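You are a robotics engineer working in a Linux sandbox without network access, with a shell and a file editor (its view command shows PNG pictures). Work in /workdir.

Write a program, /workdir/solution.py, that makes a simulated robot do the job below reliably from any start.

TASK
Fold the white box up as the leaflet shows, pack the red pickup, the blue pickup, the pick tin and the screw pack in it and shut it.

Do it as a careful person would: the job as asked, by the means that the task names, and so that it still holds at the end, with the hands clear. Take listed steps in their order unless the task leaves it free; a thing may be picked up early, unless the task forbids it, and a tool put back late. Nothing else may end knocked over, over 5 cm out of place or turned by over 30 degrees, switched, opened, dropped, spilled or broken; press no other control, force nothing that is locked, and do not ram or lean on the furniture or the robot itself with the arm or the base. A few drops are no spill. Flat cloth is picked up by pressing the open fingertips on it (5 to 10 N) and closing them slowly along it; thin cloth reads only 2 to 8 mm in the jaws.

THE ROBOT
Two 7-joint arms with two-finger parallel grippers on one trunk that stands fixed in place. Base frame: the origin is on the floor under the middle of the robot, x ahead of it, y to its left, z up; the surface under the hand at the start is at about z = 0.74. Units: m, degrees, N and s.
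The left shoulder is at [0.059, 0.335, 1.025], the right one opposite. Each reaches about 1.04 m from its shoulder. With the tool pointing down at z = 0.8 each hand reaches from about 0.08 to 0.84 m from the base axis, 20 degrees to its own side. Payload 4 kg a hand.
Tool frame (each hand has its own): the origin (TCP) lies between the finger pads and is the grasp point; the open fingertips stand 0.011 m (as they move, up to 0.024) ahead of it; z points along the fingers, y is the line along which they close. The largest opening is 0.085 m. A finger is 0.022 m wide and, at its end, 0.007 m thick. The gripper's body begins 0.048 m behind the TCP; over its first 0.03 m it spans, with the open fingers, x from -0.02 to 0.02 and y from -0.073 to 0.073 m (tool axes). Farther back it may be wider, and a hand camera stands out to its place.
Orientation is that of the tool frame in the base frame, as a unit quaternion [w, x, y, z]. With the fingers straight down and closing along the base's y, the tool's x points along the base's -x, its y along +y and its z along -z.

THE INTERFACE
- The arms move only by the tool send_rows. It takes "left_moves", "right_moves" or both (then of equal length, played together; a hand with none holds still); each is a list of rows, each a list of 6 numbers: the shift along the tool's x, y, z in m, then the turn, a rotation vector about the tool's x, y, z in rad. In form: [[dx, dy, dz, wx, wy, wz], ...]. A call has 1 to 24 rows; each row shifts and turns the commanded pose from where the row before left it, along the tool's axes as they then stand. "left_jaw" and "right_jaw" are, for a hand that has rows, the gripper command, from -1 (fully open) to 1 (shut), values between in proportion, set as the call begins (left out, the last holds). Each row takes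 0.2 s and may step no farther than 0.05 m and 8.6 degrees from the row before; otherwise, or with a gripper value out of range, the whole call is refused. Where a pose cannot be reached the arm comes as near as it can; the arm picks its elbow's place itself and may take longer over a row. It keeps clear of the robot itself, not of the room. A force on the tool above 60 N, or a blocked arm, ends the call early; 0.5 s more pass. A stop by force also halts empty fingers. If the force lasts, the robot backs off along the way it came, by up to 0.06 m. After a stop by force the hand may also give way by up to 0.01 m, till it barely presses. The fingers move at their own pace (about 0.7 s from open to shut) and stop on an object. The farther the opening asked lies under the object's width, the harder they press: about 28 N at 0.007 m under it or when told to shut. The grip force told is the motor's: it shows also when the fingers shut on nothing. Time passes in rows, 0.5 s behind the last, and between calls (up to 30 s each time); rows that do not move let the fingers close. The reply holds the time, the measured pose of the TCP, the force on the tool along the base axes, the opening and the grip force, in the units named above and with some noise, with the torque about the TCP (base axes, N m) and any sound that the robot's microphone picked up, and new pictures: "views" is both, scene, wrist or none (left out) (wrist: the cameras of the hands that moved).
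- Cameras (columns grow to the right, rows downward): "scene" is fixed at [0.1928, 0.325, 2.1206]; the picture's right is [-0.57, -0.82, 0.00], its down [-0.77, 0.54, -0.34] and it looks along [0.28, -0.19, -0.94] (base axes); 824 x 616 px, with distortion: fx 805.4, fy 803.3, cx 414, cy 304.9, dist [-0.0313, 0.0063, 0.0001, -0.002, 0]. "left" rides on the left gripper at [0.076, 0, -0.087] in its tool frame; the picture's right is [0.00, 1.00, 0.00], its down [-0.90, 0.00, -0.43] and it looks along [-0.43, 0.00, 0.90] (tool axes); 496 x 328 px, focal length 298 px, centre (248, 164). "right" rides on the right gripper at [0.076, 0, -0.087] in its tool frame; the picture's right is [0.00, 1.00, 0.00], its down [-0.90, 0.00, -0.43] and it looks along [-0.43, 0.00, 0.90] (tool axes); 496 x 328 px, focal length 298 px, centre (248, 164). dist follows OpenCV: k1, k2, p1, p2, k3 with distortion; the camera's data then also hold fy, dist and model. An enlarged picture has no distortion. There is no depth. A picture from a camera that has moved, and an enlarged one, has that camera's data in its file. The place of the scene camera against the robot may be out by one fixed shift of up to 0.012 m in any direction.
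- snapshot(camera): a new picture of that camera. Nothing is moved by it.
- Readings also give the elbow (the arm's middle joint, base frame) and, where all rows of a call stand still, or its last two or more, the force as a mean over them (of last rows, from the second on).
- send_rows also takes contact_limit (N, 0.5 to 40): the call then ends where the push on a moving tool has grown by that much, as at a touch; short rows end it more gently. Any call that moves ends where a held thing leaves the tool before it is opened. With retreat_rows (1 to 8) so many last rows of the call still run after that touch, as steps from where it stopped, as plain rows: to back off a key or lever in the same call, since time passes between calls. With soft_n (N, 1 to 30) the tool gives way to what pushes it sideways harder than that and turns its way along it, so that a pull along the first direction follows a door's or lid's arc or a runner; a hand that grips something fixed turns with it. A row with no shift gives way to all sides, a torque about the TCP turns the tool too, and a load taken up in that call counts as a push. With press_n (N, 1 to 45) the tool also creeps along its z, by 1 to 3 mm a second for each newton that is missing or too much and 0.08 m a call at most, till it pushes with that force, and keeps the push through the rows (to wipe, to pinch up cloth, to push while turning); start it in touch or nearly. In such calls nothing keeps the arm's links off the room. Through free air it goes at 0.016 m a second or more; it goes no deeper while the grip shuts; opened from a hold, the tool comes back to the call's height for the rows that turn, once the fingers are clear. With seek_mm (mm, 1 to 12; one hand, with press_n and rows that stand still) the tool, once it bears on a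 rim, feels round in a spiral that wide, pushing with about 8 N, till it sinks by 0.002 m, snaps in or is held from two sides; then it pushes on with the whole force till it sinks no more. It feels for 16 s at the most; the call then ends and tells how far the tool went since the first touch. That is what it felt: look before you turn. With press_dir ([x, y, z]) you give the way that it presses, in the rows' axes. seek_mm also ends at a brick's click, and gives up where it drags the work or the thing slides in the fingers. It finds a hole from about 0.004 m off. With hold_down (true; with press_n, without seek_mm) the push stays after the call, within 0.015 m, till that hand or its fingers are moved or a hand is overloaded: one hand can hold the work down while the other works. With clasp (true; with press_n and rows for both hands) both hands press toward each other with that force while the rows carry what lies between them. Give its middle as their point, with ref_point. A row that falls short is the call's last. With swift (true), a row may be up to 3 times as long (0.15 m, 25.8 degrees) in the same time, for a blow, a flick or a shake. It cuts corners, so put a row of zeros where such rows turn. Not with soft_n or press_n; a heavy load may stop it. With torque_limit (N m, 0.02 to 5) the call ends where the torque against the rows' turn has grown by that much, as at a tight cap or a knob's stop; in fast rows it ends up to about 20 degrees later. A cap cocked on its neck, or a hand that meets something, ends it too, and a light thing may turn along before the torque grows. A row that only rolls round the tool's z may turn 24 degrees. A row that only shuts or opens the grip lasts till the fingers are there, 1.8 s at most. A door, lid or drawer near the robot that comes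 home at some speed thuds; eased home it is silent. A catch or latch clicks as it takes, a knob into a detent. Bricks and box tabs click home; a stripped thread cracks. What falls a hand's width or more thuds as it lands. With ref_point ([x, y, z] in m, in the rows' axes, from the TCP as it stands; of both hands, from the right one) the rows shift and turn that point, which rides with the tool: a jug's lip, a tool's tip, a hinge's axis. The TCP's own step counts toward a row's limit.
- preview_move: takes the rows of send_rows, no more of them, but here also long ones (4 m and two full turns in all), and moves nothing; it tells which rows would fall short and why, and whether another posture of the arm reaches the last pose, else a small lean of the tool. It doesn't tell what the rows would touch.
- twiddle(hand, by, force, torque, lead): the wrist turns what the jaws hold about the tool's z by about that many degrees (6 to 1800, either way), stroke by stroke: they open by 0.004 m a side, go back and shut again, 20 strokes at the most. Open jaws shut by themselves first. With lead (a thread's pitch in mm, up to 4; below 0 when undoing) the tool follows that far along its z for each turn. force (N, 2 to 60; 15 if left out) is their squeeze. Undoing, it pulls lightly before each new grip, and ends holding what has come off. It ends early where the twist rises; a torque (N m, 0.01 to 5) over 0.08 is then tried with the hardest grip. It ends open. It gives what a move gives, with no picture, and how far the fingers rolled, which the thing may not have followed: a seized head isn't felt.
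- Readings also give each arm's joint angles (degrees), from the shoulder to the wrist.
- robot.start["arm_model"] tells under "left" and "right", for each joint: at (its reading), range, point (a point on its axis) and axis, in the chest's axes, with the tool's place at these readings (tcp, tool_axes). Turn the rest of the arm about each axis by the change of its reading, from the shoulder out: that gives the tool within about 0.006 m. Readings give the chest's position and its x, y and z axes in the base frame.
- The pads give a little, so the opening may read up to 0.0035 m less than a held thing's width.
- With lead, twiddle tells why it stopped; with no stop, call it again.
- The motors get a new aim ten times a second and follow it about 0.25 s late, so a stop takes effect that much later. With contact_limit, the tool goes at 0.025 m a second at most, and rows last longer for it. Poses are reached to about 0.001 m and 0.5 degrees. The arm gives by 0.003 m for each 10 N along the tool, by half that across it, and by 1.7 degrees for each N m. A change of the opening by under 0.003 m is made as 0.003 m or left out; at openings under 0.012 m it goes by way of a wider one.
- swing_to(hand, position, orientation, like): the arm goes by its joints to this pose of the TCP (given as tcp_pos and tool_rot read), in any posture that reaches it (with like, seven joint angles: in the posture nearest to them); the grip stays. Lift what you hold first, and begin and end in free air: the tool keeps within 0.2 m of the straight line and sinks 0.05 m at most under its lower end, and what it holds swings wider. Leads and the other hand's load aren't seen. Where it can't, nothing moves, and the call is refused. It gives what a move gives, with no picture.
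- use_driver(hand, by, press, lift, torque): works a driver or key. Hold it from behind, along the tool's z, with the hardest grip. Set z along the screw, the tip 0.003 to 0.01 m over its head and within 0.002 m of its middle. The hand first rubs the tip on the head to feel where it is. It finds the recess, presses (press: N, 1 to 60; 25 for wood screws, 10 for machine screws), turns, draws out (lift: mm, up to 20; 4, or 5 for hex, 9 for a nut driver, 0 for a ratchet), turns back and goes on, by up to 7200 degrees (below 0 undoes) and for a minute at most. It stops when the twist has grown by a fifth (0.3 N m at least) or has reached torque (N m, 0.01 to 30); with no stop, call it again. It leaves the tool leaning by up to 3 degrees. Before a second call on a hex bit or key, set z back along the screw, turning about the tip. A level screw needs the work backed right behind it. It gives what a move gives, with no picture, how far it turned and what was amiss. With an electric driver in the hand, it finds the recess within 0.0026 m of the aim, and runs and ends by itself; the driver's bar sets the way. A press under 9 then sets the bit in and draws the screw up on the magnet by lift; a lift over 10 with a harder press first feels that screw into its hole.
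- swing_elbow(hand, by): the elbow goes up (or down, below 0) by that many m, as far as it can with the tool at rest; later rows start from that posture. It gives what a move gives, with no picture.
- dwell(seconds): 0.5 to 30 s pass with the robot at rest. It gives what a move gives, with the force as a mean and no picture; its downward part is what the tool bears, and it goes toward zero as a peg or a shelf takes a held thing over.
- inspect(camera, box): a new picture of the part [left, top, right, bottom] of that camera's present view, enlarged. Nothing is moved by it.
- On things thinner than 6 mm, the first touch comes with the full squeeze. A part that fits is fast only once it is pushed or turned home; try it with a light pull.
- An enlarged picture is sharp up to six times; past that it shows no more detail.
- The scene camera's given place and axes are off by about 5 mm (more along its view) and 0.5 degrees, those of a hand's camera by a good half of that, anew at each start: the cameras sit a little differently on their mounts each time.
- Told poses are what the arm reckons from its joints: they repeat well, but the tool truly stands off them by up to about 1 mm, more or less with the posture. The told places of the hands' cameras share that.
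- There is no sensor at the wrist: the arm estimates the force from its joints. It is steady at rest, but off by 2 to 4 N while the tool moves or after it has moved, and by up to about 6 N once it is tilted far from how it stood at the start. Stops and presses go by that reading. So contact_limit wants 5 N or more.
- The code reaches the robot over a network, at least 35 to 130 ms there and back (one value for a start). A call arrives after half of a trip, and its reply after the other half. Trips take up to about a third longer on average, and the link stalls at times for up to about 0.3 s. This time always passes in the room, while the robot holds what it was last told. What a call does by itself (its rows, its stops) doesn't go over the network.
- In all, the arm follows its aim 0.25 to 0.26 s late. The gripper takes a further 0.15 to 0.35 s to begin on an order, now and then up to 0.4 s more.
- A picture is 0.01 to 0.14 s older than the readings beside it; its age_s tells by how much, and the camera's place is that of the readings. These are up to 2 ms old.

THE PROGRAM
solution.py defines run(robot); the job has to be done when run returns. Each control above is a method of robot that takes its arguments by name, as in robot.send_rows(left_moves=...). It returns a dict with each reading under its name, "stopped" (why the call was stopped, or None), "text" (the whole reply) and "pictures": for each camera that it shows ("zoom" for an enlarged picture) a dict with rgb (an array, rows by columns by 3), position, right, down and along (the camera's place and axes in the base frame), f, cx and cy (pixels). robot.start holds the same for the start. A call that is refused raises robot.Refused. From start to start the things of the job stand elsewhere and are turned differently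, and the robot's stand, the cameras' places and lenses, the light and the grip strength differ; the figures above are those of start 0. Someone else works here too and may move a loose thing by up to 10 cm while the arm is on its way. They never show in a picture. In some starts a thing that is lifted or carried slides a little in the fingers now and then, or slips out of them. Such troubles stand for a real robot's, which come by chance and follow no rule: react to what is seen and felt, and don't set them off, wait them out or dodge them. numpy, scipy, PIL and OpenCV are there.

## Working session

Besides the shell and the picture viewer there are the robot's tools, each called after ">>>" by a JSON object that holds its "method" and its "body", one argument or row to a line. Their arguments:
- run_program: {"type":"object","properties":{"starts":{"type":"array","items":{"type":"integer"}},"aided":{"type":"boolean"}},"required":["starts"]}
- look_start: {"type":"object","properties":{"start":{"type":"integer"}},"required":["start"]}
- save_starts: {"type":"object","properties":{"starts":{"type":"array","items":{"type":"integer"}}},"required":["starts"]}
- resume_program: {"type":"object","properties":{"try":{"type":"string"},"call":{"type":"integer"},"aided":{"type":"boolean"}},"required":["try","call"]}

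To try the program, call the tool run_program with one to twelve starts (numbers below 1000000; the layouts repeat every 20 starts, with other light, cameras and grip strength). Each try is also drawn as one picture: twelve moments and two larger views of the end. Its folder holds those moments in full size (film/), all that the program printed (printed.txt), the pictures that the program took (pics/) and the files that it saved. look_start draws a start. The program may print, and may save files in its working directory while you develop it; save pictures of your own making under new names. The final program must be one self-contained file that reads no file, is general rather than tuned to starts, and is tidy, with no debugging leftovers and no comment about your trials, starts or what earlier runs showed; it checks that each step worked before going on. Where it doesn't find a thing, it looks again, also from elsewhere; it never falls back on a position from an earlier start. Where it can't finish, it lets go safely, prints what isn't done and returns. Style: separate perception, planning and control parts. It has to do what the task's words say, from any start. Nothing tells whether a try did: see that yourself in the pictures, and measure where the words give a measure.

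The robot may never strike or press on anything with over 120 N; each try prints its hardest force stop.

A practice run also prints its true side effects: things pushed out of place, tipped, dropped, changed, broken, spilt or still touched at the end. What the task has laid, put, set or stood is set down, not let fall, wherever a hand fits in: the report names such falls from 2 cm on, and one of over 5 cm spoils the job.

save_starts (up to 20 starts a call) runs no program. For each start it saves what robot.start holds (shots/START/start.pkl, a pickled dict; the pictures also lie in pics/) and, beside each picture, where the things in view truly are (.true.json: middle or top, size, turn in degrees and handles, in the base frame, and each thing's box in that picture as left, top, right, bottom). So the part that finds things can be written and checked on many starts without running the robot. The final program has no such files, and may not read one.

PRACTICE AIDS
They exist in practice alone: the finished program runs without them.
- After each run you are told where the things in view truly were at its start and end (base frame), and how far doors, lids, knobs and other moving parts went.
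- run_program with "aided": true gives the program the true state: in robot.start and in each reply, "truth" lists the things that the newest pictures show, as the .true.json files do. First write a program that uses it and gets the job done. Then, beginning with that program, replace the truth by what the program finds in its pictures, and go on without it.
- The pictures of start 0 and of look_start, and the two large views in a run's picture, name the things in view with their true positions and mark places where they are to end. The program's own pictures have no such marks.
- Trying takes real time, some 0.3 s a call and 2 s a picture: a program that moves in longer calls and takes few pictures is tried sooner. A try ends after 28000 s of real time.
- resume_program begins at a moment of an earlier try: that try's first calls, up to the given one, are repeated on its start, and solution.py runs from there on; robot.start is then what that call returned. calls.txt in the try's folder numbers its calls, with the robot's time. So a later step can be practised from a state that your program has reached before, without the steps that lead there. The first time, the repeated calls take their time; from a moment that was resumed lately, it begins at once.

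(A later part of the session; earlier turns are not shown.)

```bash
cd /workdir && sed -n 331,640p src/p4_job.py; cat mk tools/ed.py
```

```text
            aside = ridge_presser(y + 80, 80)
            arms.lift_off('left')
            arms.move({'left': [aside, ridge_presser(y, 62)]}, step=25)
            for z in range(42, 1, -4):
                if not self.tabs_clicked() and arms.force('left')[2] < 49:
                    arms.move({'left': ridge_presser(y, z)}, step=3)
            arms.move({'left': [ridge_presser(y, 66), aside]}, step=15)
        arms.move({'right': roll_pinch(SHUT, 25, 0)}, step=6)

    # Leaflet steps 6 to 8

    def grip_tray(self):
        arms = self.arms
        if arms.tip('right')[2] > 40:
            arms.travel({'right': backed_off(TRAY_GRIP, 80)}, 100, {'right': 30})
            arms.move({'right': TRAY_GRIP}, step=20)
            arms.grip('right', SHUT)
        if not 1 < arms.width('right') < 6:
            raise Trouble('the right hand has no hold on the tray')

    def fold_back_ears(self):
        arms = self.arms
        self.grip_tray()
        site = choose_packing_site(self.bench, self.carton.frame, self.items)
        arms.move({'right': inv(arms.frame) @ site @ TRAY_GRIP}, step=10)
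        self.carton.frame = arms.frame = site
        self.measure('left')
        self.fold_ears(BACK_EARS, 'left', 150, (0, 70, 0))

    def fold_lid(self):
        self.grip_tray()
        for name in PINCHES:
            self.achieve(lambda attempt: self.fold_lid_part(name, 4 * attempt),
                         lambda: self.angle(name) > 42 and self.angle('back') > 26, f'the {name} does not stay folded')
        self.arms.grip('right', 25)
        self.arms.withdraw('right', 70)

    def fold_lid_part(self, name, more):
        arms = self.arms
        pinch = self.pinch_lid(name)
        if self.angle('back') < 26:
            arms.move({'left': folded('back', back=90) @ pinch}, step=10)
            arms.wait(3)
        if name == 'flap':
            stages = [(80 - angle * 35 / 108, angle) for angle in np.linspace(0, 108 + more, 19)]
            release = [(45, angle) for angle in range(108, 59, -8)]
        else:
            stages = [(86, angle) for angle in np.linspace(0, 104 + more, 14)]
            release = [(86 - (104 - angle) / 2, angle) for angle in range(104, 55, -8)]
        arms.move({'left': [folded(name, back=back, **{name: angle}) @ pinch for back, angle in stages]}, step=15)
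        arms.wait(3)
        arms.move({'left': [folded(name, back=back, **{name: angle}) @ pinch for back, angle in release]}, step=15)
        arms.grip('left', 30)
        arms.withdraw('left', 60)
        self.carton.angles.update({'back': 38, name: 57})
        self.measure('left', ('back', name), (0, 120, 0), 430, height=230)

    def pinch_lid(self, name):
        """Scoop the lid up by the top edge of one of its flaps and pinch that; returns the pinch."""
        arms = self.arms
        tilt = 10 if self.angle('back') < 15 else 0
        start = self.angle('back') - (3 if tilt else 8)
        grip = arms.aim('right')
        if tilt:
            arms.move({'right': [tray_tilt(start, share * tilt) @ grip for share in (0.25, 0.5, 0.75, 1)]}, step=5)
        behind = scoop_pose(name, start, tilt, 12)
        arms.travel({'left': backed_off(behind, 50)}, 190, {'left': SCOOP_OPENING})
        arms.move({'left': behind}, step=25)
        rise = np.linspace(start, 70, int((70 - start) / 6) + 2)
        arms.move({'left': [scoop_pose(name, back, tilt) for back in rise] + [folded('back', back=79) @ pinch_pose(name)],
                   'right': [tray_tilt(back, tilt) @ grip for back in rise]}, step=20)
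        arms.grip('left', SHUT)
        if not 1 < arms.width('left') < 6:
            raise Trouble('the left hand has no hold on the lid')
        return pinch_pose(name)

    # Packing

    def sight(self, name):
        """Find a thing afresh; one look from close above does if it stands as it stood."""
        arms = self.arms
        for _ in range(3):
            item = self.items[name]
            if name in self.disturbed or not item.stands_upright():
                break
            arms.frame = np.eye(4)
            over = backed_off(grasp_pose(choose_grasp(item, self.obstacles(name))), 75)
            arms.travel({'right': over}, 90, {'right': FULL_OPENING})
            seen = find_item(self.view('right'), name, item.middle)
            if seen is None:
                break
            self.items[name] = seen
            if norm(seen.middle - item.middle) < 15:
                return
        if name in self.disturbed and self.walls_stand():
            arms.frame = self.carton.frame
            self.measure('right', (), (0, -10, 0), 300)
        self.locate(name)

    def walls_stand(self):
        return self.angle('front') > 45

    def pick(self, name, attempt):
        """Find a thing, grip it with the right hand and raise it; True if it is held."""
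        arms = self.arms
        self.sight(name)
        item, obstacles = self.items[name], self.obstacles(name)
        grasp = choose_grasp(item, obstacles)
        target = grasp_pose(grasp)
        self.disturbed.add(name)
        if obstacles.gap(target, grasp.opening) < (2 if attempt % 2 else -2):
            self.draw_clear(item, obstacles.way_out(item))
            return False
        arms.travel({'right': backed_off(target, 30)}, OVER_WALLS + 10, {'right': grasp.opening})
        arms.move({'right': target}, step=5, touch=8)
        if norm(difference(arms.aim('right'), target)[0]) < 7:
            arms.grip('right', item.width - 5)
            arms.nudge('right', z=32, step=10)
            if self.holding():
                arms.load = grasp
                return True
        arms.grip('right', grasp.opening)
        arms.withdraw('right', 50)
        return False

    def draw_clear(self, item, way):
        """Press on a thing that leaves no room for a finger beside it, and slide it."""
        arms = self.arms
        above = tool(apply(item.frame, (0, 0, item.height)) + (0, 0, 12), attitude(-90))
        arms.travel({'right': above}, OVER_WALLS + 10, {'right': SHUT})
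        if arms.touch_down('right', 26) is not None:
            arms.press_down('right', arms.aim('right'), 12)
            arms.nudge('right', *way, step=3)
        arms.nudge('right', z=70, step=20)

    def holding(self):
        return self.arms.squeeze('right') > 4

    def carry(self, target):
        """Take the held thing to `target` and set it down; True if it got there."""
        arms = self.arms
        item, place = arms.load.item, holding_pose(arms.load, target)
        height = OVER_WALLS if self.walls_stand() else OVER_BENCH
        dangle = item.frame[2, 3] - item.corners()[:, 2].min()
        with suppress(Slip):
            arms.travel({'right': shift(z=height - target[2, 3]) @ place}, height + dangle)
            if self.holding():
                arms.move({'right': shift(z=25) @ place}, step=15)
                arms.move({'right': place}, step=5, touch=7)
                if self.holding():
                    self.disturbed.discard(item.name)
        arms.load = None
        self.items[item.name] = item.at(shift(*arms.tip('right') - apply(place, (0, 0, TIP))) @ target)
        arms.grip('right', item.width + 6)
        arms.nudge('right', z=max(20, 95 - arms.tip('right')[2]), step=20)
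        return item.name not in self.disturbed

    def put_aside(self, name, keep_clear):
        for attempt in range(PICK_ATTEMPTS):
            if self.pick(name, attempt) and self.carry(choose_parking(self.bench, self.arms.load, self.items, keep_clear)):
                return
        raise Trouble(f'the {name} cannot be moved aside')

    def pack(self):
        self.take_stock(('back',))
        self.arms.travel({'left': shift(z=150) @ PARKED['left']}, 250)
        for name in ITEMS:
            for attempt in range(PICK_ATTEMPTS):
                if name not in self.packed and self.pick(name, attempt):
                    self.stow(name, PLAY + attempt)
            if name in self.disturbed:
                self.sight(name)
            if not lies_in_box(self.items[name], self.carton.frame):
                raise Trouble(f'the {name} is not in the box')

    def stow(self, name, play):
        """Set the held thing in its place; with a slanted grip, set it where it can be taken square."""
        grasp, box = self.arms.load, self.carton.frame
        if grasp.pitch or grasp.roll:
            self.carry(choose_parking(self.bench, grasp, self.items, [apply(box, np.r_[TRAY_RIM * 1.3, LID_RIM])]))
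        elif self.carry(place_in_box(name, box)):
            self.look_into_box(name)
            if misplacement(self.items[name], self.carton.frame) < play:
                self.packed.add(name)

    def look_into_box(self, name):
        """Find the box again, and the thing that has just been set down in it."""
        self.arms.frame = self.carton.frame
        for target in ((0, -10, 0), (-50, 30, 0), (60, -60, 0)):
            view = self.measure('right', (), target, 300)
            if not self.items[name].stands_upright():
                break
            seen = find_item(view, name, self.carton.frame[:3, 3], 100)
            if seen is not None:
                self.items[name] = seen
                return
        self.locate(name)

    # Leaflet step 9

    def shut(self):
        self.take_stock(('back',))
        self.achieve(self.lower_lid, lambda: self.lid_swing() > 175 and min(map(self.angle, PINCHES)) > 45,
                     'the lid does not stay shut')

    def lid_swing(self):
        return self.angle('back') + self.angle('lid')

    def lower_lid(self, attempt):
        if self.lid_swing() < 140:
            self.lead_wings_in()
        if self.lid_swing() > 140:
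            if self.lid_swing() < 165:
                self.tuck_flap()
            self.press_lid(181 + 2 * attempt)

    def lead_wings_in(self):
        arms = self.arms
        start = self.angle('back') - 12
        arms.travel({'left': shift(z=70) @ lid_raiser(start, 12), 'right': front_stop(-86)}, 190, {'left': LID_OPENING, 'right': SHUT})
        arms.move({'left': lid_raiser(start, 12), 'right': front_stop(-78.5)}, step=20)
        arms.move({'left': [lid_raiser(swing) for swing in (*np.linspace(start, 90, 14), 95, 102, 110, 116)]}, step=20)
        arms.move({'left': lid_clasp(116, 112), 'right': shift(-20, -32, 38) @ front_stop(-78.5)}, step=20)
        arms.move({'right': [tool((-130, -80, 110), attitude(-45, 25, -120)), wing_finger(116, 114)]})
        arms.move({'left': lid_clasp(116, 78), 'right': wing_finger(116, 79)}, step=5)
        lowering = range(120, 157, 4)
        arms.move({'left': [lid_clasp(swing, 78) for swing in lowering], 'right': [wing_finger(swing, 79) for swing in lowering]}, step=8)
        arms.move({'left': lid_clasp(156, 95), 'right': wing_finger(156, 95)}, step=5)
        arms.move({'left': lid_clasp(131, 100), 'right': shift(z=80) @ wing_finger(156, 110)})
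        self.carton.angles.update(back=90, lid=65, near_wing=90, far_wing=90)
        self.measure('right', ('back', 'lid', *PINCHES), (0, -30, 0), 350, height=170, others={'left': back_stop(130, 120)})

    def tuck_flap(self):
        arms = self.arms
        arms.travel({'left': back_stop(90), 'right': backed_off(tucker(155, 50), 20)}, 150, {'left': SHUT, 'right': TUCK_OPENING})
        arms.move({'left': back_stop(77.5), 'right': tucker(155, 50)}, step=10)
        arms.move({'right': [tucker(155, flap) for flap in np.linspace(60, TUCK_ANGLE, 8)]}, step=5)
        arms.move({'right': [tucker(swing, TUCK_ANGLE) for swing in (160, 164, 168)]}, step=4)
        arms.move({'right': [backed_off(tucker(168, 95), distance) for distance in (6, 40)]}, step=10)

    def press_lid(self, swing):
        arms = self.arms
        arms.travel({'right': lid_presser(168, 25)}, 100, {'right': SHUT})
        arms.move({'right': [lid_presser(angle) for angle in (168, 174, 178, swing)]}, step=4)
        arms.wait(2)
        arms.move({'right': lid_presser(swing, 80), 'left': back_stop(130, 120)}, step=20)
        self.carton.angles.update(back=88, lid=92, near_wing=88, far_wing=88, flap=87)
        hinges = ('lid', *PINCHES)
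        above = self.measure('right', hinges, (0, -30, 0), 330, height=150, others={'left': PARKED['left']})
        aslant = self.look('right', (0, -40, 30), 300, tilt=-35, height=150)
        fit_carton(self.carton, [above, aslant], hinges)

    # When a step goes wrong

    def let_go(self):
        """Put back what is carried, open the fingers, and take both hands up and away."""
        arms = self.arms
        arms.frame = np.eye(4)
        if arms.load:
            with suppress(*self.mishaps):
                self.carry(arms.load.item.frame)
            arms.load = None
        for hand in sorted(HANDS, key=lambda hand: -arms.tip(hand)[2]):
            with suppress(*self.mishaps):
                if arms.width(hand) > 1:
                    arms.grip(hand, min(arms.width(hand) + 20, FULL_OPENING))
                if arms.tip(hand)[2] < 180:
                    arms.withdraw(hand, 50)
                    arms.nudge(hand, z=max(0, 200 - arms.tip(hand)[2]), step=25)
            with suppress(*self.mishaps):
                if arms.wound_up(hand):
                    arms.unwind(hand, shift(z=max(0, 200 - arms.tip(hand)[2])) @ arms.aim(hand))

    def perform(self, step):
        """Do a step; if it goes wrong, look how the box stands and try again."""
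        for attempt in range(ATTEMPTS):
            try:
                if attempt and self.bench is not None:
                    self.take_stock(step.hinges)
                return step.action()
            except self.mishaps as trouble:
                print(f'Trouble while trying to {step.name}: {trouble}.')
                self.let_go()
        raise Trouble(f'the robot could not {step.name}')


def run(robot):
    job = Job(robot)
    steps = job.steps()
    for index, step in enumerate(steps):
        try:
            job.perform(step)
        except Trouble as trouble:
            print(f'Stopped: {trouble}. Not done:', '; '.join(step.name for step in steps[index:]))
            return
    print('The box is folded, packed and shut.')
#!/usr/bin/env python3
"""mk [truth] [last=N] [from=RUN:STEP] [at=RUN:CALL exp=FILE] [final]"""
import sys,glob,pickle,zlib,base64,py_compile,os
os.chdir('/workdir'); a=dict((x.split('=')+[1])[:2] for x in sys.argv[1:])
s=''.join(open(f).read() for f in sorted(glob.glob('src/p*.py')))
def rundir(r):
    r,_,k=r.partition('.'); return sorted(glob.glob(f'runs/{r}_start{k or "*"}'))[0]
if 'final' not in a:
    first,res,n0=0,'None',0
    if 'from' in a or 'at' in a:
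        r,first=a.get('from',a.get('at')).split(':'); d=rundir(r)
        if 'at' in a:
            n0=int(first); first,dyn=pickle.load(open(f'{d}/calls.pkl','rb'))[n0]; _,st=pickle.load(open(f'{d}/state{first}.pkl','rb')); st=st[:2]+pickle.loads(dyn)
        else: n0,st=pickle.load(open(f'{d}/state{first}.pkl','rb'))
        print('resume',os.path.basename(d),'call',n0)
        res=f"__import__('pickle').loads(__import__('zlib').decompress(__import__('base64').b64decode({base64.b64encode(zlib.compress(pickle.dumps(st)))!r})))"
    s+=f"\nTRUTH={'truth' in a}; FIRST={first}; LAST={a.get('last',99)}; N0={n0}; EXPERIMENT=None\nRESUME={res}\n"+open('src/aid.py').read()
    if 'exp' in a: s+='\n'+open(a['exp']).read()+'\nEXPERIMENT=experiment\n'
open('solution.py','w').write(s); py_compile.compile('solution.py',doraise=True)
import os
os.chdir('/workdir')
M,V,P,C,J,A=[f'src/{x}.py' for x in('p0_models','p1_perception','p2_planning','p3_control','p4_job','aid')]
def sub(p,a,b,n=1):
    s=open(p).read(); assert s.count(a)>=1,(p,a); assert n is None or s.count(a)==n,(p,a,s.count(a)); open(p,'w').write(s.replace(a,b))
def cut(p,a,b,new):
    s=open(p).read(); i=s.index(a); j=s.index(b,i); open(p,'w').write(s[:i]+new+s[j:])
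```

```bash
cd /workdir && cp -r src keep/src_095pre && for f in src/p0_models.py src/p1_perception.py src/p2_planning.py src/p3_control.py; do echo "== $f"; awk 'length>120{print NR}' $f | while read n; do sed -n "$((n-1)),$((n+2))p" $f; echo --; done; done
```

```text
== src/p0_models.py
        side = here([(SIDE_HINGE, -EAR_HINGE), (edge, -EAR_HINGE), (edge, EAR_HINGE), (SIDE_HINGE, EAR_HINGE)])
        wing = here([(82.5, 131), (92, 134), (98, 138), (106, 148), (114, 162), (121.5, 176), (121.5, 246), (82.5, 261)])
        panels[f'{end}_side'] = Panel('base', (sign * SIDE_HINGE, 0, HALF_CARD), (0, -sign, 0), side, [side[1:3]])
        panels[f'{end}_wing'] = Panel('lid', (sign * WING_HINGE, 0, HALF_CARD), (0, -sign, 0), wing, [wing])
--
    """Points along the edges of these polygons."""
    return raised(np.concatenate([np.linspace(a, b, int(norm(b - a) / spacing) + 2) for polygon in map(np.array, polygons)
                                  for a, b in zip(polygon, np.roll(polygon, -1, 0))]))

--
== src/p1_perception.py
        x, y = x * gain + 2 * p1 * x * y + p2 * (r2 + 2 * x * x), y * gain + 2 * p2 * x * y + p1 * (r2 + 2 * y * y)
        return np.stack([picture['cx'] + picture['f'] * x, picture['cy'] + picture.get('fy', picture['f']) * y], -1) - 0.5

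    @staticmethod
--
        masks = {
            'wood': (np.abs(red + 0.3 * blue) < 0.11) & (blue > -0.42) & (blue < 0.13 + 0.2 * np.clip(light + 0.3, -0.3, 0.2)) & (light > -1.2),
            'card': (np.abs(red + 0.19) < 0.16) & (blue > 0.2) & (blue < 0.56) & (light > -0.75),
            'red': (red + 0.62 * blue > 0.38) & (blue > -0.3) & (red > 0.1),
--
                corners = np.concatenate([raised(PANELS[name].outline, z) for z in (-1, 2 * HALF_CARD + 1)])
                cv2.fillConvexPoly(clear, cv2.convexHull(np.round(self.project(apply(places[name], corners))).astype(np.int32)), 0)
        return clear

--
        """By how much the thing would stand out of its silhouettes, all round each."""
        cast = self.eyes + (points - self.eyes) * (self.eyes[..., 2:] - SILHOUETTE_LEVEL) / (self.eyes[..., 2:] - points[:, 2:])
        return ((cast[..., :2] @ COMPASS).max(1) - self.extents).ravel()

--
        excess, lowest = self.excess(points), points[:, 2].min()
        covered = np.concatenate([view.sample(depth, view.project(points)[None])[0] for view, depth in self.depths.items()])
        unrest = 16 * np.sort(np.abs(cv2.Rodrigues(values[3:])[0][2]))[:2]
        doubts = [weight * give * np.tanh(error / give) for weight, error in
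--
    def improved(self, values, give, steps):
        return least_squares(self.errors, values, x_scale=(1, 1, 1, 0.03, 0.03, 0.03), diff_step=1e-3, max_nfev=steps, args=(give,))


--
        drops, offsets = profile[:, :-4] - profile[:, 4:], offsets[2:-2]
        best = 1 + np.argmax(np.minimum(drops, 0.3 + 0.2 * drops)[:, 1:-1] * (1 - 0.3 * abs(offsets[1:-1]) / reach), axis=1)
        before, peak, after = (drops[np.arange(len(best)), best + k] for k in (-1, 0, 1))
        fraction = np.clip((before - after) / np.minimum(2 * (before - 2 * peak + after), -1e-6), -1, 1)
--
        """How fast the edges move across themselves in the picture, for each field of velocities."""
        return np.sum((self.view.project(self.points + 0.01 * velocities) - self.pixels) * self.normals, axis=-1).T / 0.01

    def spin(self, point, axis):
--
        for scale in (reach, reach / 2, reach / 4, reach / 4):
            weights = 0.3 * np.clip(drops / 0.15 - 0.5, 0, 1) / (1 + ((offsets - slopes @ step) / max(scale, 0.8)) ** 2) ** 2
            step = np.linalg.solve(slopes.T * weights @ slopes + np.diag(stiffness),
                                   slopes.T * weights @ offsets + stiffness * (expected - values()))
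--
== src/p2_planning.py
def swept_by_blank(start, site):
    return np.concatenate([apply(frame, BLANK_RIM) for frame in slide_path(start, site)[1:]] + [apply(site, FINGER_LANES)])


--
        'left': [scoop_pose('near_wing', 70, 0), folded('near_wing', back=86, near_wing=50) @ pinch_pose('near_wing'),
                 ear_finger('near_back_ear', 90, 0, attitude(180, 20, 60)), lid_clasp(156, 95), lid_clasp(131, 100), lid_clasp(116, 112)],
        'right': [tool((*kind.place[:2], 70), attitude()) for kind in ITEMS.values()] + [wing_finger(116, 114), tucker(155, 50)],
    }
--
                 ear_finger('near_back_ear', 90, 0, attitude(180, 20, 60)), lid_clasp(156, 95), lid_clasp(131, 100), lid_clasp(116, 112)],
        'right': [tool((*kind.place[:2], 70), attitude()) for kind in ITEMS.values()] + [wing_finger(116, 114), tucker(155, 50)],
    }
    options = []
--
                    + 3 * max(0, 10 - BENCH.at(bench.headroom, apply(site, far_room)).min())
                    + sum(6 * max(0, 42 - BENCH.at(d, walls).min()) + 10 * max(0, 12 - BENCH.at(d, lid).min()) for d in distances)
                    + 15 * sum(max(strain(hand, site @ frame) for frame in extremes[hand]) for hand in HANDS))
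            options.append((cost, site))
--
    taken = BENCH.distance(BENCH.drawn(map(convex_outline, keep_clear)))
    room = np.min([bench.room, taken - 15, *(item_distance(other) for other in items.values() if other.name != item.name)], 0)
    outline, fingers = rim([item.outline()]), rim([patch(-14, 14, -item.width / 2 - 22, item.width / 2 + 22)])
    reach = norm(BENCH.points - SHOULDERS['right'][:2], axis=2)
--
            points, target = apply(frame, outline), holding_pose(grasp, frame)
            cost = (0.2 * norm(spot - item.middle[:2]) + 0.15 * abs(swing) + 8 * max(0, 22 - BENCH.at(room, points).min())
                    + 8 * max(0, 12 - BENCH.at(room, apply(frame, fingers)).min())
                    + 2 * max(0, 70 - BENCH.at(bench.headroom, points).min())
--
        points = [apply(place, PANEL_POINTS[name]) for name, place in carton.places().items()]
        points += [apply(item.frame, rim([item.outline(), item.outline() / 2], 8) + (0, 0, item.height)) for item in others]
        points = np.concatenate(points)
        self.points = points[points[:, 2] > 8]
--
        return min(self.gap(frame, opening), *(BENCH.at(distance, skin[skin[:, 2] < height]).min(initial=50) - 4
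                                               for distance, height in ((self.bench.room, 40), (self.bench.headroom, 280))))

    def way_out(self, item):
--
            if target[2, 2] < -cosd(60):
                options.append((40 * bool(pitch or roll) + abs(pitch) + 5 * abs(roll) + 1.5 * (22 - play) + wrist_cost(target)
                                + 20 * strain('right', shift(z=35) @ target), grasp))
    best_cost, best = np.inf, None
--
    spin = np.degrees(np.arctan2(-upright[1, 0], -upright[0, 0]))
    return (spin + 30) % 360 - 30 if hand == 'left' else (spin - bearing(hand, frame)) % 360 - 360 + bearing(hand, frame)


--

# Angles and squeezes for `front_arc`. With a light squeeze the fold at the wall's top gives first, not the one next to it.
FRONT_LIFT = ((4, 9.5), (8, 9), (12, 8.5), (15, 8.5), (15, 8.5))
FRONT_CREASE = ((20, 8.5), (25, 10.5), (30, 15), *[(35, 21)] * 9)
--
        top = min(0.85 * bend, 85)
        _, y, z = apply(folded('inner', front=front, top=top, inner=bend - top), (0, INNER_HINGE - along, HALF_CARD - 5 - gap))
        return roller(y - 1.5, z, ROLL_OPENING, max(lean, least_lean))

--
== src/p3_control.py
        for order in (list(paths), list(paths)[::-1]):
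            plan = {hand: [self.aims[hand]] * (len(paths[hand]) * place) + paths[hand] for place, hand in enumerate(order)}
            if self._hands_clear(self._rows(plan, self.MOST_STEP), openings, 10):
                break
--
            last = min(count, done + self.MOST_ROWS)
            call = {f'{hand}_jaw': float(np.clip(1 - 2 * opening / FULL_OPENING, -1, 1)) for hand, opening in openings.items()}
            for hand, frames in rows.items():
                frames = [self.aims[hand]] + frames[done + 1:last + 1]
--
```

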